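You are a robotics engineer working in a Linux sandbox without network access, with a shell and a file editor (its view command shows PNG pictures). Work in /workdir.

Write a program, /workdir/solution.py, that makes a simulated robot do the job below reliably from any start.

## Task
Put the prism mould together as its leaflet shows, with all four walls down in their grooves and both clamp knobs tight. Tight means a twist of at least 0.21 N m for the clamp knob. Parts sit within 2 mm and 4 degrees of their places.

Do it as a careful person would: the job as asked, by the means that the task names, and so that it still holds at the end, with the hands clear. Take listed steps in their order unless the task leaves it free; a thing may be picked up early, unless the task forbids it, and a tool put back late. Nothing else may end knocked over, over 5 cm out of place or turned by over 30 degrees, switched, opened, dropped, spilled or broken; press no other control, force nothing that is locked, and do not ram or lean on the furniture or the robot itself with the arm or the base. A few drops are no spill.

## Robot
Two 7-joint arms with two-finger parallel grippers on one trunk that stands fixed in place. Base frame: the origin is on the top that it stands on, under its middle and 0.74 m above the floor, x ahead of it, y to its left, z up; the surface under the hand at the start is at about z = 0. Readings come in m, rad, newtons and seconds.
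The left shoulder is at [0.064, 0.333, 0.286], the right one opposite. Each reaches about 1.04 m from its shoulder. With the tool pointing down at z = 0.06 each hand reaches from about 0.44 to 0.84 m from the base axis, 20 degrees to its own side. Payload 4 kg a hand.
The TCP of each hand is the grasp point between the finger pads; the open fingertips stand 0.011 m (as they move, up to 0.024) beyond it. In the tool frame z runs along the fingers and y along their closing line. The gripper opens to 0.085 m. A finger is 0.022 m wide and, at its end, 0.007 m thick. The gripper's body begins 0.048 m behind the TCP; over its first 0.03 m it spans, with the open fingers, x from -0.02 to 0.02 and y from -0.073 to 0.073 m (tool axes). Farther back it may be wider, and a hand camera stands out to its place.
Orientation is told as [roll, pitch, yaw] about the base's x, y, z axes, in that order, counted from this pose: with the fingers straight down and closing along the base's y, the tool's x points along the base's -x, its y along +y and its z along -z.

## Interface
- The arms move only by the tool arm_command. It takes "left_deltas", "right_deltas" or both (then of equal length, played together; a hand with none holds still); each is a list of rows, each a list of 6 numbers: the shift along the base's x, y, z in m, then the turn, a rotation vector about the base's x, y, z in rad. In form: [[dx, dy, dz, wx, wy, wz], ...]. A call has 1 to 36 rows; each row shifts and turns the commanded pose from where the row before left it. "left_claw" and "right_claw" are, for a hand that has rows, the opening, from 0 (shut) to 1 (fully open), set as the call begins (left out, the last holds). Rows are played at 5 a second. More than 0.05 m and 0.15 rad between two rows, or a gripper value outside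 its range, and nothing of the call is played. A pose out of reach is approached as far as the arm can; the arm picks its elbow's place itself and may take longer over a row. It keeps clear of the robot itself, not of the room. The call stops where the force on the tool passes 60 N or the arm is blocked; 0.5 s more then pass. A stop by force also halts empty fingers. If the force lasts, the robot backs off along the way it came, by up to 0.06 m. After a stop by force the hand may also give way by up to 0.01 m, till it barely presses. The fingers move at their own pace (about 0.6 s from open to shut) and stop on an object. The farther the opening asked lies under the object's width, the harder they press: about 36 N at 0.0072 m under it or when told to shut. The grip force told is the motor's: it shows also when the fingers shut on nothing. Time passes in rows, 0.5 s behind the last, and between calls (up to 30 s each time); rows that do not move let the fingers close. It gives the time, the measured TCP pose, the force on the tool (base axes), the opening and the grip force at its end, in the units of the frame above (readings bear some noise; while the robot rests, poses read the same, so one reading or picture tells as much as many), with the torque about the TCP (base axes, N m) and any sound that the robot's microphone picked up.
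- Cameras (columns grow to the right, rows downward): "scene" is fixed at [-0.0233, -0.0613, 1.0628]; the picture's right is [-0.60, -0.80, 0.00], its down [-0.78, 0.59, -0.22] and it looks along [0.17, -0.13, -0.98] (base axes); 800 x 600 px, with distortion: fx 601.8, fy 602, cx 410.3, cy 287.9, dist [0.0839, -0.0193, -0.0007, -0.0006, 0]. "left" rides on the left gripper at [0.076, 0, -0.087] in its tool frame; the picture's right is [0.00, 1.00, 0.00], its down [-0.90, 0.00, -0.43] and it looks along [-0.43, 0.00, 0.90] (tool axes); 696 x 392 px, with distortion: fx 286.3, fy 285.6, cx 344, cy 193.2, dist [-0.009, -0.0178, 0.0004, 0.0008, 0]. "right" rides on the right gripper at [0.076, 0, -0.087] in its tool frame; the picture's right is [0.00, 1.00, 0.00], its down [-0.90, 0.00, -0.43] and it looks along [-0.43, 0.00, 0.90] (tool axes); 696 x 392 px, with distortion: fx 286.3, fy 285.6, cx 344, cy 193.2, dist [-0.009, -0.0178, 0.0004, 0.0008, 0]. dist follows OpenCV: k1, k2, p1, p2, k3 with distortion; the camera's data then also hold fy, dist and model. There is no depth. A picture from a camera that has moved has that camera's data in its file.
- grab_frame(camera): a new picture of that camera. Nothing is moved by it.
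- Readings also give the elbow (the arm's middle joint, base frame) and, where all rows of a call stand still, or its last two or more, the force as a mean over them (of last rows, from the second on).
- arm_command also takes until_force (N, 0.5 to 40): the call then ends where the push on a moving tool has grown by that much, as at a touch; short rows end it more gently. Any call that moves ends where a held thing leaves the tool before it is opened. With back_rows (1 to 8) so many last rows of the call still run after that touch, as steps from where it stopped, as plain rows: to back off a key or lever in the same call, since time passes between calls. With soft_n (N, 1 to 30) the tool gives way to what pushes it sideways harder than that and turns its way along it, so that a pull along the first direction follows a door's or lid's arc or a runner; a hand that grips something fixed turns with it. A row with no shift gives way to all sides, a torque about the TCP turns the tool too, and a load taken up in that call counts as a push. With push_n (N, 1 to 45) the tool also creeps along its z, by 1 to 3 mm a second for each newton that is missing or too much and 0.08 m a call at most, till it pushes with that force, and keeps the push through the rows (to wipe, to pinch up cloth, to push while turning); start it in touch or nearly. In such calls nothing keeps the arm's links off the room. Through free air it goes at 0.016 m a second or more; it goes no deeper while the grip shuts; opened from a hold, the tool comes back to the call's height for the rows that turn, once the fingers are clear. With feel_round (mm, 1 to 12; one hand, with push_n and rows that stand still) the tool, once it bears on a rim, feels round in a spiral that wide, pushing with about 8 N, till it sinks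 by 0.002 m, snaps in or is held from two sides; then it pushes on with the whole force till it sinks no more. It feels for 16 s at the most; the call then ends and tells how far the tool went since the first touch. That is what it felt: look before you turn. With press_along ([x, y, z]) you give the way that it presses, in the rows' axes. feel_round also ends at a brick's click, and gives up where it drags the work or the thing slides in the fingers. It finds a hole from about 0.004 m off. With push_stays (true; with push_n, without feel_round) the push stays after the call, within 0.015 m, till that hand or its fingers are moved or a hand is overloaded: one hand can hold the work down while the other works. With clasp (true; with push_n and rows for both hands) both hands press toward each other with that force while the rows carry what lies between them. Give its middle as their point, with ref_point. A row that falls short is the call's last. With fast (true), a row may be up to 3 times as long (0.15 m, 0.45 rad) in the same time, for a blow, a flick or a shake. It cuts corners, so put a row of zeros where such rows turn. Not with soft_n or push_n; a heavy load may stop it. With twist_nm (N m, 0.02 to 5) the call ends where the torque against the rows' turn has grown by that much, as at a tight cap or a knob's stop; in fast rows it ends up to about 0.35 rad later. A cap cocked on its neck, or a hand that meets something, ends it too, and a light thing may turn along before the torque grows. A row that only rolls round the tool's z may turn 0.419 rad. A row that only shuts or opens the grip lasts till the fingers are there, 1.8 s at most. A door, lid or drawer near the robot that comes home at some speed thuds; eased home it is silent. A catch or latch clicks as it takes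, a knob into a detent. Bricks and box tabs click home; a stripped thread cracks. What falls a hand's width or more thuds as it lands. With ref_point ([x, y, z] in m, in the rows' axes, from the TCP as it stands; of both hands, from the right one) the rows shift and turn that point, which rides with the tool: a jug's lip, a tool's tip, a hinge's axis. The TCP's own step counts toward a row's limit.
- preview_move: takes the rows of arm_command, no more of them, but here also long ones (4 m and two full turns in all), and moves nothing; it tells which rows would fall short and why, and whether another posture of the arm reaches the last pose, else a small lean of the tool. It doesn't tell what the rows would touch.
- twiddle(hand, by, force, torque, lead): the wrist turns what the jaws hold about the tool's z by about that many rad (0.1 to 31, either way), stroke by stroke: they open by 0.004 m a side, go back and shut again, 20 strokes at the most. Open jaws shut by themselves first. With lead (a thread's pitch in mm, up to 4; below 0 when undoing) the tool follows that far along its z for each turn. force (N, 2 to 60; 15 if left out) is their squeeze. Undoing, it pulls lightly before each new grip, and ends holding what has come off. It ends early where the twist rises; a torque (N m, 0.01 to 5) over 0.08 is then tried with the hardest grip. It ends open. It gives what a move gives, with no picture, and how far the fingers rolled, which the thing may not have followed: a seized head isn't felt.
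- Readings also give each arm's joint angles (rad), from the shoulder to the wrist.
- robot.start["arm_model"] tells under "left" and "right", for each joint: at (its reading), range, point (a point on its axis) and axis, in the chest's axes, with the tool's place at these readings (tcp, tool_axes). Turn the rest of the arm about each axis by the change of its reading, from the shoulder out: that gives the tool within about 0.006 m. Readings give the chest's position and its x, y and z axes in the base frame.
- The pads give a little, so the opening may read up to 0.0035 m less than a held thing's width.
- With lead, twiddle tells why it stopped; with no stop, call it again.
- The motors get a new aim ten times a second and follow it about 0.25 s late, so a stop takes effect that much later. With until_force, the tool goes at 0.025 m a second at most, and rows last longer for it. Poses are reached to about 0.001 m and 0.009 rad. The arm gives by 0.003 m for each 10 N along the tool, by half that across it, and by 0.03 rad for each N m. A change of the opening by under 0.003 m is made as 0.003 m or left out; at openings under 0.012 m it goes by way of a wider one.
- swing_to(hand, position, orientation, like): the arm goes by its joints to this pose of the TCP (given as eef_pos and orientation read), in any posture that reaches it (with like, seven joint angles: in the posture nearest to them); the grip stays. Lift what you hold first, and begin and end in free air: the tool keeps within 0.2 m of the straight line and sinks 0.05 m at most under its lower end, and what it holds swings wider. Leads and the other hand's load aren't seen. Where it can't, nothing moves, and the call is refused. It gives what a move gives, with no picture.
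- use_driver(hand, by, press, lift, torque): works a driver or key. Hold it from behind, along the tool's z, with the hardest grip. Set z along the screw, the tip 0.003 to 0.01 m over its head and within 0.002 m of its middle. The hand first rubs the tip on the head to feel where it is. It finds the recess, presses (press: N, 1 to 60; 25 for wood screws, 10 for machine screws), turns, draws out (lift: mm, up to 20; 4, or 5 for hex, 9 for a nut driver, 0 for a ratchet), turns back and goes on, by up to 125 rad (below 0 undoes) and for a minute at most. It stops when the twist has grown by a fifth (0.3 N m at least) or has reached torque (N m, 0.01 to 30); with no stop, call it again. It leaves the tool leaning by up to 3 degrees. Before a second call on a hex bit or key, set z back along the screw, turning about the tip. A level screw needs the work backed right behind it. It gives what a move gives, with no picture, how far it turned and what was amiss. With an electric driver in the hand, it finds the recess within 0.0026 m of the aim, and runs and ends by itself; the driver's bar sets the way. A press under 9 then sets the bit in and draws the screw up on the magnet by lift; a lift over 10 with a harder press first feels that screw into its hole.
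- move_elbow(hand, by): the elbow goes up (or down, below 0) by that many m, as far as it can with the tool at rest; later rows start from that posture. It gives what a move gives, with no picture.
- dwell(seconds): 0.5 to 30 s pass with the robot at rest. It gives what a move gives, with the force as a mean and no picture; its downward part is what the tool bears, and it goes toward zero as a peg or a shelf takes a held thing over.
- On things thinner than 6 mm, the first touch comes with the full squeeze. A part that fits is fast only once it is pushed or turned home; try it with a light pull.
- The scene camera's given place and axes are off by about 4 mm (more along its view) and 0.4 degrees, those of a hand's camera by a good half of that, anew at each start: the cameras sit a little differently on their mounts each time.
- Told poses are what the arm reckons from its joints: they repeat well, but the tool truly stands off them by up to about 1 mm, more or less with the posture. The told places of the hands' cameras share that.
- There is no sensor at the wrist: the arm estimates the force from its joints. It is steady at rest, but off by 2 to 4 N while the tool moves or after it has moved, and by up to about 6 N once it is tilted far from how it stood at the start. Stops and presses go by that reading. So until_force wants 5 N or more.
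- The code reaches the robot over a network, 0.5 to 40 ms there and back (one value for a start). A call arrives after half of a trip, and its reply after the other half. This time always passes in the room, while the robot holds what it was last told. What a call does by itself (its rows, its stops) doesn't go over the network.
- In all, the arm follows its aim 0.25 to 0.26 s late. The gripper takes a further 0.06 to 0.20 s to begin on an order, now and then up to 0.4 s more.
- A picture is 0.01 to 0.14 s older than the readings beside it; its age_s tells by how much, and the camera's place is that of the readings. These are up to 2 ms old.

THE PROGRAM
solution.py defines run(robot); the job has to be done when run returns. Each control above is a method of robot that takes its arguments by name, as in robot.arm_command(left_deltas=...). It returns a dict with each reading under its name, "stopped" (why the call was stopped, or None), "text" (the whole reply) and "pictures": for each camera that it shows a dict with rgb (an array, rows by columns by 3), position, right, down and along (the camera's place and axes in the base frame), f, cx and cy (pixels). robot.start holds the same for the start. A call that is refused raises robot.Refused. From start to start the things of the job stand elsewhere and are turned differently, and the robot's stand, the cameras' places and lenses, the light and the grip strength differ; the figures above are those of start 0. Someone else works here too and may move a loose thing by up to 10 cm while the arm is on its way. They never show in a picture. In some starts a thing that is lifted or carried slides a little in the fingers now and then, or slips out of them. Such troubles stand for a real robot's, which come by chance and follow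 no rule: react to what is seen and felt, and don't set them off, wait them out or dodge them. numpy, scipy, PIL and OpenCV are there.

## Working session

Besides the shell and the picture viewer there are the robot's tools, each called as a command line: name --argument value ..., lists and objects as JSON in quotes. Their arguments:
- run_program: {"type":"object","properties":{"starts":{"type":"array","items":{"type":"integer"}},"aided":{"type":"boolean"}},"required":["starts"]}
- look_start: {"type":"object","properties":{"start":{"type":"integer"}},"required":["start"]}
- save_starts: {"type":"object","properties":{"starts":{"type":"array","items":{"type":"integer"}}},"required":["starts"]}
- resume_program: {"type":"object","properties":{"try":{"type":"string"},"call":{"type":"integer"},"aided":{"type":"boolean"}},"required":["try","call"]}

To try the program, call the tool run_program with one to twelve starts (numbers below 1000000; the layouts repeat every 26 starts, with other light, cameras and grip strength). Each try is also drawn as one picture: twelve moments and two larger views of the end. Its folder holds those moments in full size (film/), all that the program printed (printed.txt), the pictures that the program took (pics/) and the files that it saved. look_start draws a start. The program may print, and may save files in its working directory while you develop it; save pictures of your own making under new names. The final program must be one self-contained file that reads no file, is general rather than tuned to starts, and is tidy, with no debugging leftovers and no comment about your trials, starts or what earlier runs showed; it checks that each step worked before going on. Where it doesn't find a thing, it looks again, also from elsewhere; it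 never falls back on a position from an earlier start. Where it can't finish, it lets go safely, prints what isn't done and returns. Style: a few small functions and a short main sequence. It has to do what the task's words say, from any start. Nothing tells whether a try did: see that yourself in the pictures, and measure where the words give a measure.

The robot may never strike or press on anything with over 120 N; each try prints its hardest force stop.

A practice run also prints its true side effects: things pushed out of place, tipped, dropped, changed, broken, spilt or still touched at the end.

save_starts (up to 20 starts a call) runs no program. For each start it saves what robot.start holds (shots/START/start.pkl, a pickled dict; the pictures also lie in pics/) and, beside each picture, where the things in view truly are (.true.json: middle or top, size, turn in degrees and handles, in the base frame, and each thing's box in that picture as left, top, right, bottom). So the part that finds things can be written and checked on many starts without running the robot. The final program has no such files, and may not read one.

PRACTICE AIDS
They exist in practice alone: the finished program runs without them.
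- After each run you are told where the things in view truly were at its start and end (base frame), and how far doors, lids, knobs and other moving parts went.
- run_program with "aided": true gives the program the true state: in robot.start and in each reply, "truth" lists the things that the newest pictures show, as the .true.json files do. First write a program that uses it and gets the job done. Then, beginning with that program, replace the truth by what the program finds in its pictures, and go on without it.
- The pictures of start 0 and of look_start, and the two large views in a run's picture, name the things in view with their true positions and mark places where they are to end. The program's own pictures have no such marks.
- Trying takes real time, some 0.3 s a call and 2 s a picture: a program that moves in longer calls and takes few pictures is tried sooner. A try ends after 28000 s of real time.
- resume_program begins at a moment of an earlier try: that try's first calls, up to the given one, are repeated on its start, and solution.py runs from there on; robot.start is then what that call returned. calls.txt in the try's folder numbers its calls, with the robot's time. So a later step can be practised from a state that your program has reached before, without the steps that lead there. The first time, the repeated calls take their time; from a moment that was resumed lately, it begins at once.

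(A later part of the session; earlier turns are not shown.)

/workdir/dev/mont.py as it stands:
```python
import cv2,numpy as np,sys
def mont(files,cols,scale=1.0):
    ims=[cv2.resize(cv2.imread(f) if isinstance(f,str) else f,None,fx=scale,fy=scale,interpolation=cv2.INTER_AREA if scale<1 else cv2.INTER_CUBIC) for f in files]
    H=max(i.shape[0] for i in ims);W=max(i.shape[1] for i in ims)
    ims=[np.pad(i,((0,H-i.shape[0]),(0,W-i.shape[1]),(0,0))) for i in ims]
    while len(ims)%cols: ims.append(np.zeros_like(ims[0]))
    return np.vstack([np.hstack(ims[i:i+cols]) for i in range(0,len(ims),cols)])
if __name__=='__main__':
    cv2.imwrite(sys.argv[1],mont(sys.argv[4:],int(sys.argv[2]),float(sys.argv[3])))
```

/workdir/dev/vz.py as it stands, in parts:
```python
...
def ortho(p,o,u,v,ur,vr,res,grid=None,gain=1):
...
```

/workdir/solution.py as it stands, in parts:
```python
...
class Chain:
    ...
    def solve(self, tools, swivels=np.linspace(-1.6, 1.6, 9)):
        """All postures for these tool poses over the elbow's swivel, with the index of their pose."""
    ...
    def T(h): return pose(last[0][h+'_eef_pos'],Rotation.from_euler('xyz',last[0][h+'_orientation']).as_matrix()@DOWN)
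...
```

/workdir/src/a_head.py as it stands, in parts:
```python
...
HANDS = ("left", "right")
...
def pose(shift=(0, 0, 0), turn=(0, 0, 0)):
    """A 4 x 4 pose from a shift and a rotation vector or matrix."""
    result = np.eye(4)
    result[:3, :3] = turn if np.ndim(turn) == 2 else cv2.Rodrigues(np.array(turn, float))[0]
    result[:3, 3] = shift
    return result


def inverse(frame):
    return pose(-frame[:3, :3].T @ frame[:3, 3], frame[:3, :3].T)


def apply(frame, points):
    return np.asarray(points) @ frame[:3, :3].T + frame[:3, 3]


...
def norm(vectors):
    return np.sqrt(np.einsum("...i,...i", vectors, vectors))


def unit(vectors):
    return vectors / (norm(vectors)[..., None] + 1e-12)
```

run_program --starts '[4]' --aided true

```text
start 4: the program ran to its end; ended at 277 s after 112 calls; force stops 0; side effects: none; picture: runs/004_start4/film.png
truly, at the start (base frame, m): grooved end plate middle [0.371, -0.377, 0.02], turned 83.0 degrees; grooved end plate middle [0.431, -0.462, 0.02], turned 76.0 degrees; mould wall middle [0.124, -0.118, 0.02], turned -107.0 degrees; mould wall middle [0.299, 0.158, 0.02], turned 153.0 degrees; mould wall middle [0.33, 0.015, 0.02], turned -1.0 degrees; mould wall middle [0.447, 0.17, 0.02], turned 59.0 degrees; clamp knob middle [0.159, -0.288, 0.012], turned -104.0 degrees; clamp knob middle [0.167, -0.432, 0.012], turned 9.0 degrees; knob peg block middle [0.305, -0.56, 0.013], turned -90.0 degrees; prism mould leaflet middle [0.64, -0.172, 0.133], turned -89.0 degrees; prism mould base middle [0.305, -0.17, 0.014], turned -90.0 degrees; mortar prism middle [0.65, 0.246, 0.02], turned -85.0 degrees
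truly, at the end (base frame, m): grooved end plate middle [0.371, -0.377, 0.02], turned 83.0 degrees; grooved end plate middle [0.431, -0.462, 0.02], turned 76.0 degrees; mould wall middle [0.124, -0.118, 0.02], turned -107.0 degrees; mould wall middle [0.299, 0.158, 0.02], turned 153.0 degrees; mould wall middle [0.33, 0.015, 0.02], turned -1.0 degrees; mould wall middle [0.447, 0.17, 0.02], turned 59.0 degrees; clamp knob middle [0.159, -0.288, 0.012], turned -104.0 degrees; clamp knob middle [0.167, -0.432, 0.012], turned 9.0 degrees; prism mould base middle [0.305, -0.17, 0.014], turned -90.0 degrees; knob peg block middle [0.305, -0.56, 0.013], turned -90.0 degrees
0016] err [-0.1     0.4    -0.5     0.0004  2.     -2.    ] fk [-0.3603 -0.0155 -0.0644 -0.6551  0.5194 -0.0679]
right dq 3.15 dt 9.8 real 6.1 None qerr [ 0.0167 -0.001   0.0219  0.0007 -0.0076  0.0007  0.009 ] err [-0.2    0.2   -0.1    4.002 -1.996  2.004] fk [-0.1575 -0.1386 -0.2203  1.7216 -0.6933  1.141 ]
left dq 1.17 dt 3.7 real 2.9 None qerr [-0.0068  0.0068 -0.0199  0.      0.0151 -0.011  -0.0091] err [ 0.3 -0.4 -0.4  0.  -2.   0. ] fk [-0.7136 -0.0917 -0.0488  0.7047  0.4227 -0.9013]
left dq 1.56 dt 5.2 real 3.4 None qerr [ 0.0101 -0.0162  0.039  -0.0032 -0.0289  0.0191  0.0198] err [ 0.3     0.3     0.      2.0046  1.9954 -2.998 ] fk [-0.2013  0.212  -0.1776  0.692   1.8969  0.431 ]
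left dq 1.59 dt 5.2 real 3.3 None qerr [ 0.012  -0.0173  0.044   0.0018 -0.0359  0.0171  0.0259] err [ 0.1     0.1    -0.2    -1.9918  2.0082 -4.998 ] fk [-0.3318  0.0442  0.2541  0.3724  0.8879 -0.9816]
left dq 1.59 dt 5.3 real 3.4 None qerr [ 0.0071 -0.0052  0.015   0.     -0.0099  0.003   0.0081] err [-0.4    -0.4    -0.1    -0.0004 -2.     -2.    ] fk [-0.2438  0.3983 -0.3978  1.2297  1.5031  2.2295]
left dq 4.80 dt 14.5 real 9.2 None qerr [-0.0084  0.0048 -0.0172 -0.0006  0.0114 -0.0072 -0.0053] err [ 0.3 -0.2 -0.5  0.   2.   0. ] fk [ 0.1277 -0.4491  0.5836 -0.5855 -0.8049  0.0208]
left dq 1.56 dt 5.3 real 3.4 None qerr [ 0.0055 -0.0093  0.0197 -0.0027 -0.0186  0.0138  0.0096] err [ 0.     -0.2    -0.1     0.0026  2.     -1.    ] fk [ 0.1697  0.4346 -0.1961  1.0135 -0.4962 -0.9171]
left dq 1.58 dt 5.2 real 3.2 None qerr [-0.0045  0.0027 -0.0063  0.0012  0.0024 -0.0022  0.0036] err [ 0.2    -0.1     0.5    -1.9922  3.0052 -1.997 ] fk [-0.1078 -0.5807  0.6781 -0.8152  0.1532  0.4559]
left dq 1.58 dt 5.2 real 3.2 None qerr [ 0.0125 -0.0142  0.0337  0.0014 -0.0266  0.0158  0.0199] err [-0.2     0.1    -0.2    -0.0048 -4.     -4.    ] fk [-0.7048 -0.3878 -0.0746 -0.4029 -1.614   0.2953]
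left dq 4.34 dt 13.2 real 8.4 None qerr [-0.0036  0.0012 -0.01   -0.0016  0.0122 -0.0042 -0.007 ] err [ 0.3    0.2   -0.2    1.002 -1.999  2.001] fk [-0.5689 -0.3693  0.7452 -2.4474  0.895   0.8229]
left dq 0.51 dt 2.2 real 1.5 None qerr [ 0.0117 -0.0043  0.0281  0.0012 -0.0267  0.0057  0.0193] err [ 0.4 -0.1 -0.2  0.   0.  -3. ] fk [ 0.3116 -0.1612 -0.207   1.1597 -0.4165  0.4244]
left dq 5.43 dt 16.1 real 10.1 None qerr [ 0.0467 -0.0223  0.1111 -0.0059 -0.0997  0.0337  0.0575] err [ 0.6    -0.2     0.2     2.0006 -1.9994 -1.002 ] fk [ 0.8249  0.4081 -0.3885  1.7808 -1.1244  2.9309]
```

```bash
cd /workdir; cut -c1-150 runs/004_start4/printed.txt | head -52 | grep -v '^right_\|^chest'
```

```text
left dq 1.74 dt 5.2 real 3.2 None qerr [-0.0057 -0.0018 -0.0022  0.0005 -0.0038 -0.0016  0.0058] err [-0.2    0.4    0.4   -4.    -2.    -0.004] fk [ 
time: 5.2
left_eef_pos: [0.3998, 0.3504, 0.3504]
left_orientation: [-0.004, -0.002, 0.0]
left_contact_force: [1.3, -0.5, 0.8]
left_wrist_torque: [0.24, 0.17, 0.3]
left_width: 0.0852
left_grip_force: 0.2
left_joint angles: [-1.143, 0.307, -1.405, 1.621, 0.302, 1.471, 2.859]
left_elbow: [0.101, 0.445, 0.6892]
[0.4, 0.3503, 0.3503] [-0.005, 0.0, 0.0] [-1.141, 0.309, -1.403, 1.62, 0.302, 1.471, 2.859] [1.1, -0.3, 0.8] [0.21, 0.14, 0.3]
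[0.4, 0.3503, 0.3504] [-0.005, 0.0, 0.0] [-1.141, 0.309, -1.403, 1.62, 0.302, 1.471, 2.859] [1.0, -0.1, 0.7] [0.17, 0.13, 0.3]
[0.4, 0.3503, 0.3503] [-0.005, 0.0, 0.0] [-1.141, 0.309, -1.403, 1.62, 0.302, 1.471, 2.859] [1.0, -0.3, 0.7] [0.21, 0.14, 0.3]
[0.4, 0.3503, 0.3503] [-0.005, 0.0, 0.0] [-1.141, 0.309, -1.403, 1.62, 0.302, 1.471, 2.859] [1.1, -0.5, 0.8] [0.23, 0.15, 0.31]
[0.4, 0.3503, 0.3503] [-0.005, 0.0, 0.0] [-1.141, 0.309, -1.403, 1.62, 0.302, 1.471, 2.859] [1.3, -0.4, 0.8] [0.23, 0.16, 0.3]
[0.4, 0.3503, 0.3503] [-0.005, 0.0, 0.0] [-1.141, 0.309, -1.403, 1.62, 0.302, 1.471, 2.859] [1.1, -0.3, 1.0] [0.19, 0.14, 0.31]
[0.3243 0.3503 0.4358] [-0.      1.     -0.0047] [ 0.43   -0.0042 -0.9028]
[0.3243 0.3503 0.4358] [-0.0001  1.     -0.0047] [ 0.43   -0.0042 -0.9028]
[0.3243 0.3503 0.4358] [-0.0001  1.     -0.0047] [ 0.43   -0.0042 -0.9028]
right dq 1.36 dt 4.2 real 2.8 None qerr [-0.0059  0.0155  0.0123 -0.0001 -0.0145  0.0155  0.0196] err [-0.2   -0.1    0.5    4.001  1.998 -1.004] fk [
right dq 1.55 dt 5.2 real 3.1 None qerr [-0.0015 -0.0055 -0.006   0.0017  0.0015 -0.0055 -0.0021] err [-0.2    -0.3    -0.4     1.9993  1.0014  3.001 
right dq 1.57 dt 5.1 real 3.3 None qerr [ 0.0033 -0.0263 -0.0284 -0.0026  0.0223 -0.0244 -0.0384] err [-0.2     0.1    -0.5    -3.9948  2.0104 -1.996 
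right dq 1.20 dt 4.0 real 2.5 None qerr [-0.0583 -0.0439 -0.0998 -0.0037  0.0532 -0.0172 -0.0687] err [ 0.1    -0.1     0.4     1.9948  4.0026  1.004 
right dq 1.33 dt 4.2 real 2.9 None qerr [-0.0354  0.0022 -0.0443 -0.0026  0.0345  0.0018 -0.0364] err [-0.5    0.4   -0.1    1.998  2.002  1.998] fk [
right dq 4.68 dt 14.1 real 8.8 None qerr [ 0.0252  0.0003  0.0327  0.0032 -0.0334 -0.0051  0.0331] err [-0.4     0.1    -0.5     2.     -0.0056 -4.   
right dq 1.54 dt 5.2 real 3.1 None qerr [-0.0115  0.0025 -0.0183 -0.0032  0.0185  0.0021 -0.0211] err [-0.6     0.1    -0.2    -1.9968  2.0032  0.002 
right dq 1.59 dt 5.3 real 3.1 None qerr [-0.0041  0.0023 -0.0023  0.0011 -0.0005 -0.003   0.0023] err [-0.1    -0.3    -0.5     2.      0.0016 -0.    
no ik
right dq 1.50 dt 5.0 real 3.1 None qerr [ 0.0021  0.0015  0.0045  0.0045 -0.0229 -0.0017  0.0232] err [-0.4     0.1    -0.4     1.9963 -2.8677 -1.8894
right dq 0.89 dt 3.3 real 2.0 None qerr [ 0.0046  0.0008  0.0129  0.0012 -0.0174 -0.0034  0.0217] err [ 0.     -0.3    -0.6     6.6862 -2.0106 -2.062 
right dq 0.66 dt 2.6 real 1.6 None qerr [-0.0077  0.0023 -0.0158 -0.003   0.0167  0.0074 -0.0196] err [ 0.1     0.1    -0.2    -4.     -0.0092  3.    
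right dq 0.62 dt 2.5 real 1.6 None qerr [-0.001   0.0016 -0.0066  0.      0.0152  0.0048 -0.0156] err [-0.3     0.2     0.1    -1.9053 -3.0029  2.4061
right dq 0.97 dt 3.5 real 2.1 None qerr [ 0.0171  0.0006  0.0246 -0.0032 -0.0041 -0.0135  0.0019] err [ 0.2     0.1    -0.     -0.9963  2.8677 -0.1149
right dq 0.87 dt 3.3 real 2.0 None qerr [-0.0016  0.0018 -0.0017 -0.0033  0.0045 -0.0035 -0.0015] err [ 0.4    -0.1    -0.2    -1.9089  2.0011  2.5929
right dq 4.89 dt 14.6 real 8.8 None qerr [ 0.0283  0.0156  0.0511 -0.0013 -0.0481 -0.0117  0.0529] err [ 0.6     0.2    -0.5     1.989   4.7827  1.527
right dq 0.87 dt 3.3 real 2.0 None qerr [-0.0023  0.0035  0.0064  0.0013 -0.0098 -0.0018  0.0152] err [-0.1    -0.2    -0.2     3.      0.0009 -1.    
right dq 0.69 dt 2.5 real 1.5 None qerr [ 0.008   0.0049  0.0161  0.0043 -0.0218 -0.0006  0.0256] err [ 0.1    -0.2    -0.5     2.0065 -4.9974  0.995 
right dq 1.54 dt 5.2 real 3.3 None qerr [-0.0244 -0.0072 -0.0319 -0.0006  0.0162  0.0124 -0.0159] err [-0.1  0.  -0.5  3.   0.  -0. ] fk [-0.5536  0.3
right dq 1.59 dt 5.3 real 3.2 None qerr [ 0.0124  0.008   0.019  -0.003  -0.0118 -0.0128  0.0101] err [ 0.2     0.4     0.4     2.0046  1.9954 -2.998 
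right dq 4.72 dt 14.3 real 8.7 None qerr [ 0.0268  0.0171  0.0451 -0.0011 -0.0378 -0.0219  0.0428] err [ 0.      0.2    -0.2     2.      2.      3.183
right dq 2.43 dt 7.7 real 4.8 None qerr [-0.012   0.0005 -0.0114  0.0022 -0.001  -0.0043  0.0038] err [-0.3    -0.2    -0.3     4.     -0.0012  1.    
right dq 0.50 dt 2.2 real 1.8 None qerr [-0.0016  0.0017 -0.0031 -0.0015  0.0013  0.0012 -0.    ] err [ 0.1  0.3 -0.2 -0.   0.   1. ] fk [ 0.4866 -0.1
```

```bash
cd /workdir
cat > dev/meas.py <<'E'
import sys; sys.path.insert(0,'/workdir/dev')
from vz import *
exec(open('/workdir/src/a_head.py').read())
class V:
    def __init__(s,p):
        s.K=np.array([[p['f'],0,p['cx']],[0,p['fy'],p['cy']],[0,0,1]])
        m=cv2.initUndistortRectifyMap(s.K,np.array(p['dist']),None,s.K,p['rgb'].shape[1::-1],cv2.CV_32FC1)
        s.rgb=cv2.remap(p['rgb'],*m,cv2.INTER_CUBIC)
        s.im=cv2.GaussianBlur((s.rgb.astype(np.float32)/128)**GAMMA*128/GAMMA,(0,0),0.6)
        s.told=pose(p['position'],Rotation.from_matrix(np.c_[p['right'],p['down'],p['along']]).as_matrix())
    def px(s,c): return c[...,:2]/np.maximum(c[...,2:],1e-3)*s.K[[0,1],[0,1]]+s.K[:2,2]
GAMMA=1.0
def samples(boxes,rings=(),ref=None):
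    P=[];T=[]
    for (lo,hi),(l0,h0) in zip(boxes,ref or boxes):
        for a in range(3):
            n=max(1,int((h0[a]-l0[a])/0.003)); t=(np.arange(n)+.5)/n
            for i,j in itertools.product((0,1),repeat=2):
                f=np.zeros((n,3)); f[:,a]=t; f[:,(a+1)%3]=i; f[:,(a+2)%3]=j
                P.append(np.array(lo)+f*(np.array(hi)-lo)); T.append(np.tile(np.eye(3)[a],(n,1)))
    for c,r in rings:
        a=np.arange(16)*np.pi/8; P.append(np.array(c)+r*np.c_[np.cos(a),np.sin(a),0*a]); T.append(np.c_[-np.sin(a),np.cos(a),0*a])
    return np.vstack(P),np.vstack(T)
def visible(P,eye,boxes):
    ok=np.ones(len(P),bool); d=eye-P
    for lo,hi in boxes:
        a=(np.array(lo)+2e-5-P)/d; b=(np.array(hi)-2e-5-P)/d
        ok&=~(np.maximum(np.minimum(a,b).max(1),0)<np.maximum(a,b).min(1))
    return ok
def match(v,M,P,T,boxes,reach):
    c=apply(M,P); u=v.px(c); t=unit(v.px(c+1e-4*T@M[:3,:3].T)-u); n=np.c_[-t[:,1],t[:,0]]
    ok=visible(P,inverse(M)[:3,3],boxes)&(u>8).all(1)&(u<[688,384]).all(1)&(c[:,2]>0.02)
    ok&=~((u[:,1]>222)&(abs(u[:,0]-344)>80)&(abs(u[:,0]-344)<140+(u[:,1]-222)*1.8))&(u[:,1]<365)
    i=np.flatnonzero(ok)
    if not len(i): return i,u[i],n[i],np.zeros(0)
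    s=np.arange(-reach-1,reach+1.01,0.5)
    g=(u[i,None]+s[:,None]*n[i,None]).astype(np.float32)
    pr=sum(cv2.remap(v.im,(g+k*t[i,None]).astype(np.float32),None,cv2.INTER_CUBIC) for k in (-1,0,1))/3
    m=norm(pr[:,2:]-pr[:,:-2]); s=s[2:-2]
    mid=m[:,1:-1]; pk=(mid>=m[:,2:])&(mid>m[:,:-2])
    sc=pk*np.sqrt(mid)*np.exp(-(s/reach)**2); k=sc.argmax(1); r=np.arange(len(i))
    a,b,c_=m[r,k],m[r,k+1],m[r,k+2]; off=s[k]+0.25*(a-c_)/(a-2*b+c_-1e-9)
    good=(sc[r,k]>0)&(b>5)
    return i[good],(u[i]+off[:,None]*n[i])[good],n[i][good],np.minimum(b[good]/20,1)
def fit(items,place,sigma,reaches=(8,5,3,2,2),x=None):
    "items: (view, modelfn); place(x)->list of camera-from-object; modelfn(x)->boxes,rings"
    sigma=np.array(sigma); x=np.zeros(len(sigma)) if x is None else x
    refs={f:f(np.zeros(len(x)))[0] for v,f in items}
    def geo(x): return {f:samples(*f(x),ref=refs[f]) for f in refs}
    for reach in reaches:
        G=geo(x); ms=[match(v,M,*G[f],f(x)[0],reach) for (v,f),M in zip(items,place(x))]
        def res(x):
            G=geo(x)
            return np.concatenate([((v.px(apply(M,G[f][0][m[0]]))-m[1])*m[2]).sum(1) for (v,f),M,m in zip(items,place(x),ms)])
        w0=np.concatenate([m[3] for m in ms]); r0=res(x)
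        J=np.stack([(res(x+e*1e-5)-r0)/1e-5 for e in np.eye(len(x))],1); dx=0*x
        for _ in range(8):
            r=r0+J@dx; w=w0/(1+(r/(0.2*reach))**2)
            dx=-np.linalg.solve(J.T@(J*w[:,None])+np.diag(sigma**-2.),J.T@(w*r0)+x/sigma**2)
        x=x+dx
    return x,r,ms
def P6(x): return pose(x[:3],x[3:6])
E
cat > dev/t1.py <<'E'
exec(open('/workdir/dev/meas.py').read())
GAMMA=float(sys.argv[1])
S=pickle.load(open('runs/004_start4/shots.pkl','rb'))
for s in S: s['v']=V(s['pic'])
B0=pose([0.305,-0.17,0],[0,0,-np.pi/2])
for h in HANDS:
    vs=[s['v'] for s in S if s['hand']==h and s['name'] in('base','pins')]
    base=lambda x:([((-.13-x[12],-.1-x[13],0),(.13+x[12],.1+x[13],.01+x[14]))],[])
    x,r,ms=fit([(v,base) for v in vs],lambda x:[inverse(v.told@P6(x))@B0@P6(x[6:]) for v in vs],[.003]*3+[.01]*3+[.003]*3+[.01]*3+[.001]*3)
    print(h,'mount',x[:6]*1000,'base',x[6:12]*1000,'dims',x[12:]*1000,np.median(abs(r)))
    base=lambda x:([((-.13,-.1,0),(.13,.1,.01))],[])
    for v in vs:
        y,r,ms=fit([(v,base)],lambda y:[inverse(v.told@P6(x))@B0@P6(y)],[.003]*3+[.01]*3)
        print('   ',(y*1000).round(2),len(r),np.median(abs(r)).round(3))
E
python3 dev/t1.py 1.0; python3 dev/t1.py 2.2 | grep mount
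```

```text
left mount [ 2.0601  1.6574 -0.7781  1.1264  0.7299 -0.8422] base [-0.426   0.557  -1.6406 -0.3097 -0.5525  1.249 ] dims [-0.3108 -1.1862 -0.1822] 0.1618241858905059
    [ -0.54   0.68  -2.91 -11.87  -0.82  -0.13] 273 0.252
    [-1.94  0.53 -5.12  1.51  3.52  1.94] 187 0.07
    [-0.44 -0.58 -2.44  2.71 -0.43  1.31] 274 0.106
    [ 1.79  0.39 -4.99 -2.78  0.55  3.6 ] 186 0.12
    [-0.32 -0.48 -2.14  1.3   0.74  1.09] 132 0.065
    [-3.73  0.37 -3.25  6.63 -9.98 -8.31] 123 0.1
    [-0.2   1.41 -2.3  -1.73  0.67  1.04] 132 0.071
    [ 2.53  0.4  -3.38  1.98  8.29  8.55] 124 0.138
right mount [ 0.1877 -1.8598  2.1231  1.0191  0.0916 -2.9552] base [-0.0445  0.0722  0.3053  0.2437 -0.5442  0.3672] dims [-0.0826 -0.1597 -0.8942] 0.19916665307063355
    [ 0.17  0.67 -0.98 -7.34 -0.94  0.29] 269 0.203
    [-1.45  0.91 -3.55  0.94  3.25  0.99] 181 0.064
    [-0.15 -0.07 -0.77  3.73 -3.2   0.24] 272 0.108
    [ 2.21  0.58 -3.43 -1.72  0.24  1.58] 181 0.085
    [-0.05 -0.55 -0.64  1.31 -0.47  0.23] 132 0.079
    [ -3.56   0.48  -1.69   5.42 -10.44  -8.79] 124 0.084
    [ 0.08  1.86 -0.87 -0.66 -0.15  0.17] 132 0.085
    [ 1.38  0.97 -1.98  0.53 -1.52  1.04] 118 0.074
    [-0.81  0.37 -0.81 -1.6  -0.05  0.75] 234 0.217
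    [-0.06  0.19 -0.62  0.58 -0.18 -0.47] 104 0.082
    [-0.17  0.23 -0.75 -0.89 -1.48  0.12] 110 0.093
    [ 0.3   0.34 -0.67  0.15  0.99  2.64] 96 0.095
    [-0.08  0.2  -0.84 -1.02  0.24  0.15] 110 0.083
    [-0.1   0.53 -0.4   0.74 -0.76 -0.11] 105 0.084
    [ 0.47  0.26 -0.74 -0.26  0.46  1.1 ] 233 0.184
left mount [ 2.0636  1.8256 -0.7533  1.8763  0.8448 -1.0204] base [-0.4334  0.7529 -1.6198 -0.9846 -0.5401  1.2092] dims [-0.2333 -1.2418 -0.1799] 0.14384161866323114
right mount [ 0.1195 -1.6052  1.79    1.2912  0.3576 -2.9495] base [-0.0415  0.0815  0.3947  0.074  -0.4438  0.3229] dims [-0.0807 -0.1243 -0.5179] 0.19263359816709769
```

```bash
cd /workdir; cat > dev/t2.py <<'E'
exec(open('/workdir/dev/meas.py').read())
S=pickle.load(open('runs/004_start4/shots.pkl','rb'))
for s in S: s['v']=V(s['pic'])
B0=pose([0.305,-0.17,0],[0,0,-np.pi/2])
h='right'
vs=[s['v'] for s in S if s['hand']==h and s['name'] in('base','pins')]
base=lambda x:([((-.13,-.1,0),(.13,.1,.01))],[])
x,r,ms=fit([(v,base) for v in vs],lambda x:[inverse(v.told@P6(x))@B0@P6(x[6:]) for v in vs],[.003]*3+[.01]*3+[.003]*3+[.01]*3)
ims=[];k=0
for v,m in zip(vs,ms):
    im=np.ascontiguousarray(v.rgb[...,::-1]).copy(); rr=r[k:k+len(m[0])]; k+=len(m[0])
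    for u,n,e in zip(m[1],m[2],rr): cv2.line(im,tuple(u.astype(int)),tuple((u-n*e*15).astype(int)),(0,0,255),1)
    ims.append(im)
cv2.imwrite('dev/m1.png',mont([ims[i] for i in (0,1,5,7,8,10)],2,1.15))
E
python3 dev/t2.py
```

```text
(no output)
```

View /workdir/dev/m1.png

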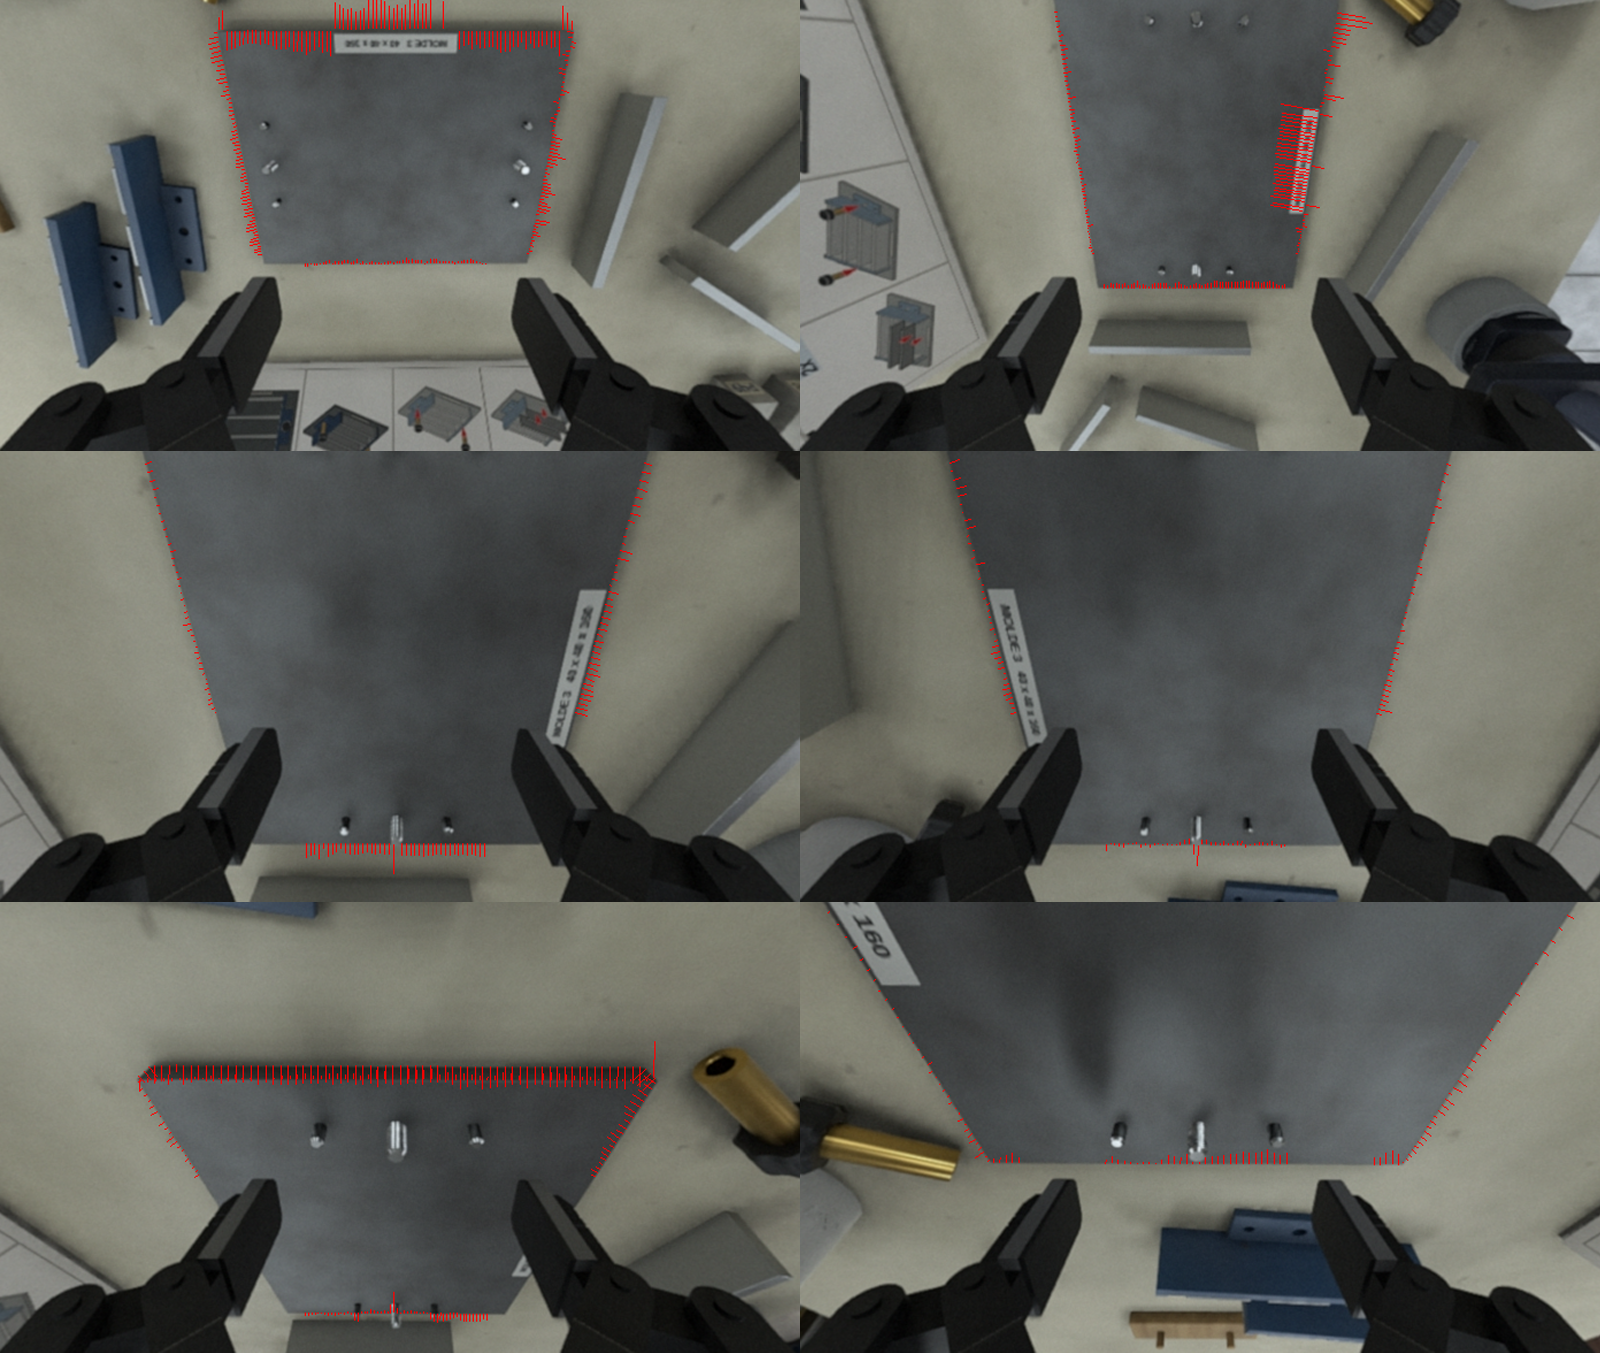

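```bash
cd /workdir; cat > dev/t1.py <<'E'
exec(open('/workdir/dev/meas.py').read())
GAMMA=float(sys.argv[1])
S=pickle.load(open('runs/004_start4/shots.pkl','rb'))
for s in S: s['v']=V(s['pic'])
B0=pose([0.305,-0.17,0],[0,0,-np.pi/2])
def mk(d): return ([((-.13-d[0],-.1-d[1],0),(.13+d[0],.1+d[1],.008+d[2])),((-.045-d[3],-.098+d[4],0.007+d[2]),(.045+d[3],-.084+d[5],.0081+d[2]))],[])
out={}
for h in HANDS:
    vs=[s['v'] for s in S if s['hand']==h and s['name'] in('base','pins')]
    base=lambda x:mk(x[12:])
    x,r,ms=fit([(v,base) for v in vs],lambda x:[inverse(v.told@P6(x))@B0@P6(x[6:]) for v in vs],[.003]*3+[.01]*3+[.003]*3+[.01]*3+[.001]*6)
    print(h,'mount',x[:6]*1000,'base',x[6:12]*1000,'dims',x[12:]*1000,np.median(abs(r)))
    x,r,ms=fit([(v,base) for v in vs],lambda x:[inverse(v.told@P6(x)@P6(x[18+6*i:]))@B0@P6(x[6:]) for i,v in enumerate(vs)],[.003]*3+[.01]*3+[.003]*3+[.01]*3+[.001]*6+([.0002]*3+[.0005]*3)*len(vs),(2,2),np.r_[x,np.zeros(6*len(vs))])
    print(h,'mount',x[:6]*1000,'base',x[6:12]*1000,'dims',x[12:18]*1000,np.median(abs(r)))
    print((x[18:].reshape(-1,6)*1000).round(2))
    out[h]=x
pickle.dump(out,open('dev/cal4.pkl','wb'))
E
python3 dev/t1.py 2.2 | grep mount; python3 dev/t1.py 1.0
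```

```text
left mount [ 2.0954  0.7533  0.0434  0.1262  0.8756 -1.3636] base [-0.4273  0.7487 -0.9099 -1.1725 -0.4422  1.4417] dims [-0.1341 -1.1674 -0.101   0.1156 -0.7566 -2.7473] 0.13079744482166247
left mount [ 2.0651  1.1073 -0.0444  0.909   0.8169 -0.7709] base [-0.4102  0.7907 -0.6523 -1.8742 -0.1137  0.9263] dims [-0.1596 -1.2419 -0.0723  0.0472 -0.6852 -2.7233] 0.08823887085022115
right mount [ 0.0618 -1.8719  2.0595  1.0022  0.637  -2.9216] base [-0.037   0.1026  0.1111 -0.2046 -0.4543  0.3219] dims [-0.0841 -0.1428  1.4345  0.1044  0.049  -1.9525] 0.18027547830056156
right mount [ 0.2432 -1.9029  2.1227  0.9152  0.0332 -3.2089] base [-0.0367  0.1319  0.0685 -0.7156 -0.1131  0.4941] dims [-0.0708 -0.1939  1.476   0.1215  0.1353 -1.9005] 0.1101556041892694
left mount [ 2.1109  0.7754  0.0491 -0.0617  0.7442 -1.3032] base [-0.4283  0.562  -0.861  -0.502  -0.5643  1.4861] dims [-0.2642 -1.1392 -0.0956  0.3102 -0.7617 -2.3504] 0.14781278745354762
left mount [ 2.0387  1.0809 -0.0414  0.5604  0.8302 -0.6419] base [-0.4013  0.5967 -0.6202 -1.2927 -0.1414  1.0195] dims [-0.2827 -1.2014 -0.0688  0.2247 -0.705  -2.3279] 0.10284606064906836
[[-0.11 -0.01  0.03 -0.05 -0.19 -0.12]
 [-0.03  0.07 -0.02 -0.17 -0.03 -0.  ]
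 [ 0.   -0.02  0.02  0.01 -0.02  0.  ]
 [ 0.13 -0.03  0.02  0.08  0.22  0.19]
 [-0.   -0.03 -0.13  0.12 -0.04 -0.02]
 [ 0.12 -0.05  0.12  0.07  0.2   0.03]
 [-0.09  0.04 -0.14  0.06 -0.15 -0.11]
 [-0.01  0.03  0.09 -0.12  0.01  0.01]]
right mount [ 0.1151 -2.0485  2.3258  0.7828  0.4295 -2.9509] base [-0.0446  0.0802  0.0922  0.1198 -0.5578  0.3801] dims [-0.0882 -0.1802  1.0889  0.295  -0.1516 -1.8103] 0.18823108868230878
right mount [ 0.2686 -2.0983  2.4663  0.6943 -0.0495 -3.1405] base [-0.0245  0.118   0.0554 -0.3812 -0.203   0.4644] dims [-0.1238 -0.2736  1.0815  0.2876 -0.057  -1.7385] 0.11528403676441402
[[ 0.08 -0.07  0.01  0.09  0.12  0.15]
 [-0.01  0.11 -0.06 -0.24  0.01 -0.03]
 [-0.01 -0.01  0.02 -0.05 -0.04 -0.07]
 [ 0.2  -0.06 -0.04  0.15  0.35  0.22]
 [-0.02  0.11 -0.09 -0.15 -0.04  0.02]
 [-0.12 -0.14  0.15  0.19 -0.14 -0.1 ]
 [-0.09  0.04 -0.22  0.11 -0.14 -0.1 ]
 [-0.05  0.04  0.1  -0.18 -0.06 -0.03]
 [ 0.09 -0.   -0.07  0.12  0.08  0.14]
 [-0.08  0.    0.01 -0.03 -0.04 -0.08]
 [-0.06 -0.01  0.1   0.01 -0.07 -0.01]
 [ 0.07 -0.11 -0.01  0.16  0.01  0.06]
 [-0.02  0.01 -0.03 -0.04  0.05 -0.09]
 [ 0.1   0.03  0.03 -0.05  0.02 -0.07]
 [-0.08  0.05  0.09 -0.11 -0.11 -0.01]]
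```

```bash
cd /workdir; cat > dev/t2.py <<'E'
exec(open('/workdir/dev/meas.py').read())
S=pickle.load(open('runs/004_start4/shots.pkl','rb'))
x=pickle.load(open('dev/cal4.pkl','rb'))['right']
B=pose([0.305,-0.17,0],[0,0,-np.pi/2])@P6(x[6:])
ss=[s for s in S if s['hand']=='right' and s['name'] in('base','pins')]
P=[]
for i,s in enumerate(ss):
    M=inverse(B)@V(s['pic']).told@P6(x)@P6(x[18+6*i:]); p=dict(s['pic']); p['position']=M[:3,3]; p['right'],p['down'],p['along']=M[:3,:3].T; P.append(p); print(i,M[:3,3])
ims=[ortho(P[5],[0,0,0.0095],X,Y,(-0.06,0.06),(-0.11,-0.075),0.0002,0.005,1.5),
ortho(P[8],[0.105,0,0],Y,Z,(-0.06,0.06),(-0.005,0.03),0.0002,0.005,1.5),
ortho(P[10],[0.105,0,0],Y,Z,(-0.06,0.06),(-0.005,0.03),0.0002,0.005,1.5),
ortho(P[8],[0.13,0,0],Y,Z,(-0.06,0.06),(-0.015,0.02),0.0002,0.005,2),
ortho(P[9],[0,0,0.027],Y,X,(-0.06,0.06),(0.09,0.125),0.0002,0.005,1.5),
ortho(P[11],[0,0,0.027],Y,-X,(-0.06,0.06),(0.09,0.125),0.0002,0.005,1.5)]
cv2.imwrite('dev/m1.png',mont(ims,2,1.3))
print(P[8]['rgb'][130:165,300:320].mean((1,2)).round(0))
print(P[10]['rgb'][218:238,290:310].mean((1,2)).round(0))
E
python3 dev/t2.py
```

```text
0 [ 0.0005 -0.076   0.2852]
1 [ 0.0762 -0.0002  0.2843]
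2 [-0.0004  0.0756  0.2841]
3 [-0.0756 -0.0002  0.285 ]
4 [ 0.0003 -0.0762  0.1649]
5 [ 0.0762 -0.0007  0.164 ]
6 [-0.0003  0.0753  0.1645]
7 [-0.0754 -0.0005  0.1643]
8 [ 0.2026 -0.0004  0.1132]
9 [0.1057 0.0972 0.113 ]
10 [ 0.0075 -0.0005  0.113 ]
11 [-0.1048 -0.0978  0.1135]
12 [-0.0076  0.0003  0.1134]
13 [-0.1049  0.0979  0.1135]
14 [-0.2026  0.      0.1132]
[94. 92. 91. 88. 84. 81. 78. 75. 71. 68. 67. 66. 63. 47. 34. 32. 34. 35. 36. 37. 39. 39. 40. 44. 55. 64. 67. 68. 69. 70. 70. 70. 72. 71. 72.]
[ 92.  90.  90.  90.  90.  90.  90.  90.  90.  98. 109. 114. 115. 115. 117. 119. 121. 123. 125. 126.]
```

View /workdir/dev/m1.png

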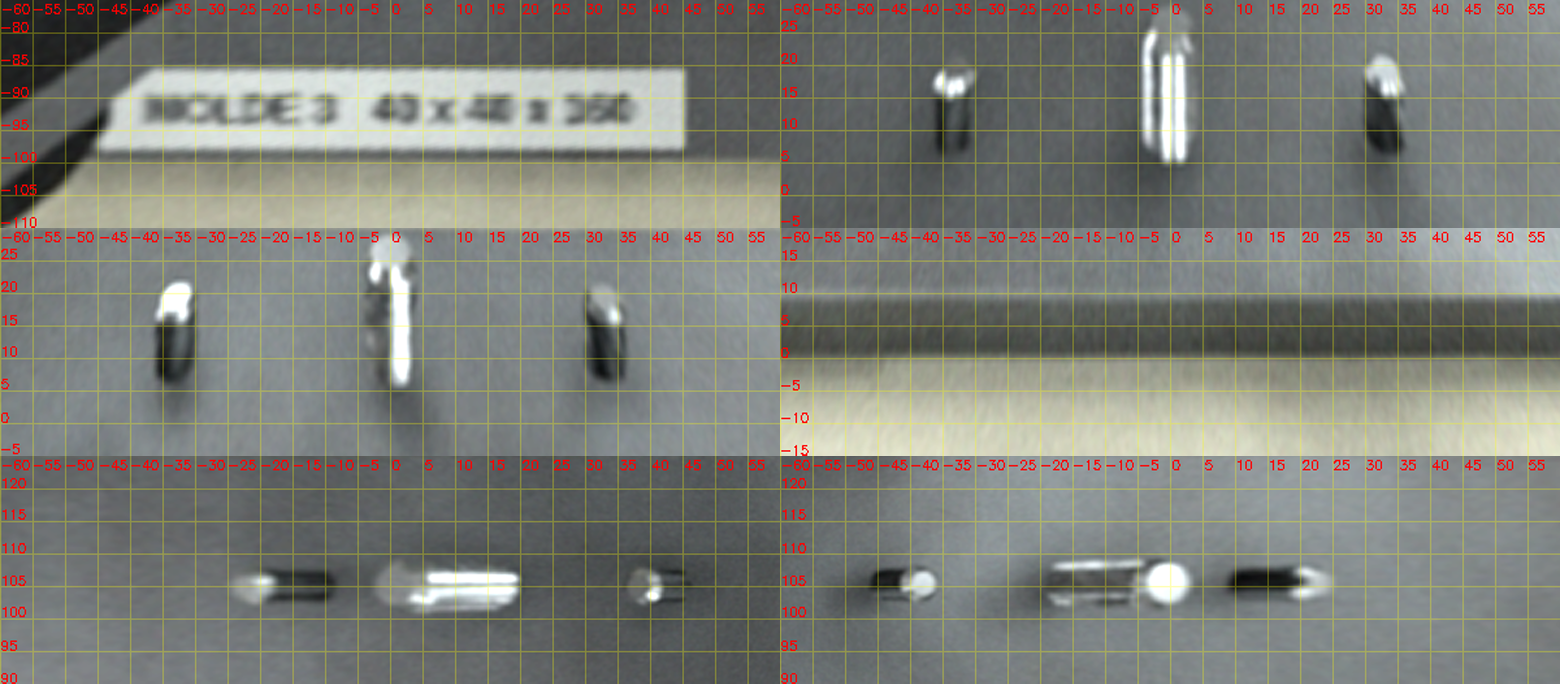

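```bash
cd /workdir
cat > dev/t3.py <<'E'
exec(open('/workdir/dev/meas.py').read())
GAMMA=2.2
S=pickle.load(open('runs/004_start4/shots.pkl','rb'))
S3=pickle.load(open('runs/003_start4/shots.pkl','rb'))
m=P6(np.array([0.2432,-1.9029,2.1227,0.9152,0.0332,-3.2089])/1000)
vs=[V(s['pic']) for s in S if s['name']=='plate']+[V(s['pic']) for s in S3[12:15]]
N=np.array([15,-13,-21,-24,45,6,88,20,30.6,70.6,81.2,33,3.3,4.5,40])/1000
def mk(d):
    xo,xb,xg,xp,fw,ft,L,a,b,c,e,py,pr,sr,H=N+d[:len(N)]
    bx=[((xg,-L,0),(xb,L,H)),((xb-0.0001,-fw,0),(xo,fw,ft))]+[((xp,y0,0),(xg+0.00005,y1,H)) for y0,y1 in((-L,-e),(-c,-b),(-a,a),(b,c),(e,L))]
    return bx,[((0,0,ft),sr),((0,py,ft),pr),((0,-py,ft),pr)]
B0=pose([0.371,-0.377,0],[0,0,np.radians(83)])@pose([0.0045,0,0])
f=lambda x:mk(x[6:]); n=6+len(N)
pl=lambda x:[inverse(v.told@m@P6(x[n+6*i:]))@B0@P6(x) for i,v in enumerate(vs)]
x,r,ms=fit([(v,f) for v in vs],pl,[.003]*3+[.001,.001,.02]+[1e-7]*len(N)+([.0002]*3+[.0005]*3)*len(vs),(4,3,2))
x,r,ms=fit([(v,f) for v in vs],pl,[.003]*3+[.001,.001,.02]+[1e-3]*len(N)+([.0003]*3+[.0005]*3)*len(vs),(3,3,2,2,2),x)
print(x[:6]*1000,np.median(abs(r))); print(dict(zip('xo,xb,xg,xp,fw,ft,L,a,b,c,e,py,pr,sr,H'.split(','),((N+x[6:n])*1000).round(2).tolist())));print((x[n:].reshape(-1,6)*1000).round(2))
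vs=[V(s['pic']) for s in S if s['name']=='wall']
B0=pose([0.33,0.015,0],[0,0,np.radians(-1)]); n=9
f=lambda x:([((-.0825-x[6],-.005-x[7],0),(.0825+x[6],.005+x[7],.04+x[8]))],[])
x,r,ms=fit([(v,f) for v in vs],pl,[.003]*3+[.001,.001,.02]+[1e-3]*3+([.0002]*3+[.0005]*3)*len(vs),(5,3,2,2))
print(x[:9]*1000,np.median(abs(r)))
ks=[s['pic']['rgb'][...,::-1] for s in S if s['name']=='knob']
cv2.imwrite('dev/m1.png',mont([np.clip(k[20:300,150:550]*1.5,0,255).astype(np.uint8) for k in ks],3,1.5))
E
python3 dev/t3.py
```

```text
[ 0.7395  0.4726 -0.6126  0.5525 -0.3207  0.3808] 0.1549630754945867
{'xo': 14.13, 'xb': -14.02, 'xg': -22.17, 'xp': -24.79, 'fw': 45.03, 'ft': 5.94, 'L': 88.11, 'a': 19.54, 'b': 30.6, 'c': 69.55, 'e': 80.86, 'py': 33.09, 'pr': 3.64, 'sr': 4.84, 'H': 40.07}
[[-0.1  -0.15 -0.05  0.05 -0.05  0.06]
 [-0.09 -0.04  0.03  0.02 -0.03 -0.05]
 [ 0.17  0.04 -0.05 -0.03  0.08 -0.08]
 [-0.11 -0.06  0.09  0.    0.08 -0.14]
 [ 0.18  0.07 -0.08 -0.04  0.12  0.08]
 [-0.15  0.16  0.04 -0.1  -0.19  0.15]
 [ 0.05 -0.04  0.01 -0.    0.02 -0.  ]]
[ 0.3722  0.3893 -0.7434  0.1343  0.2231  6.0972 -0.0123 -0.2981  0.0564] 0.18752744398795196
```

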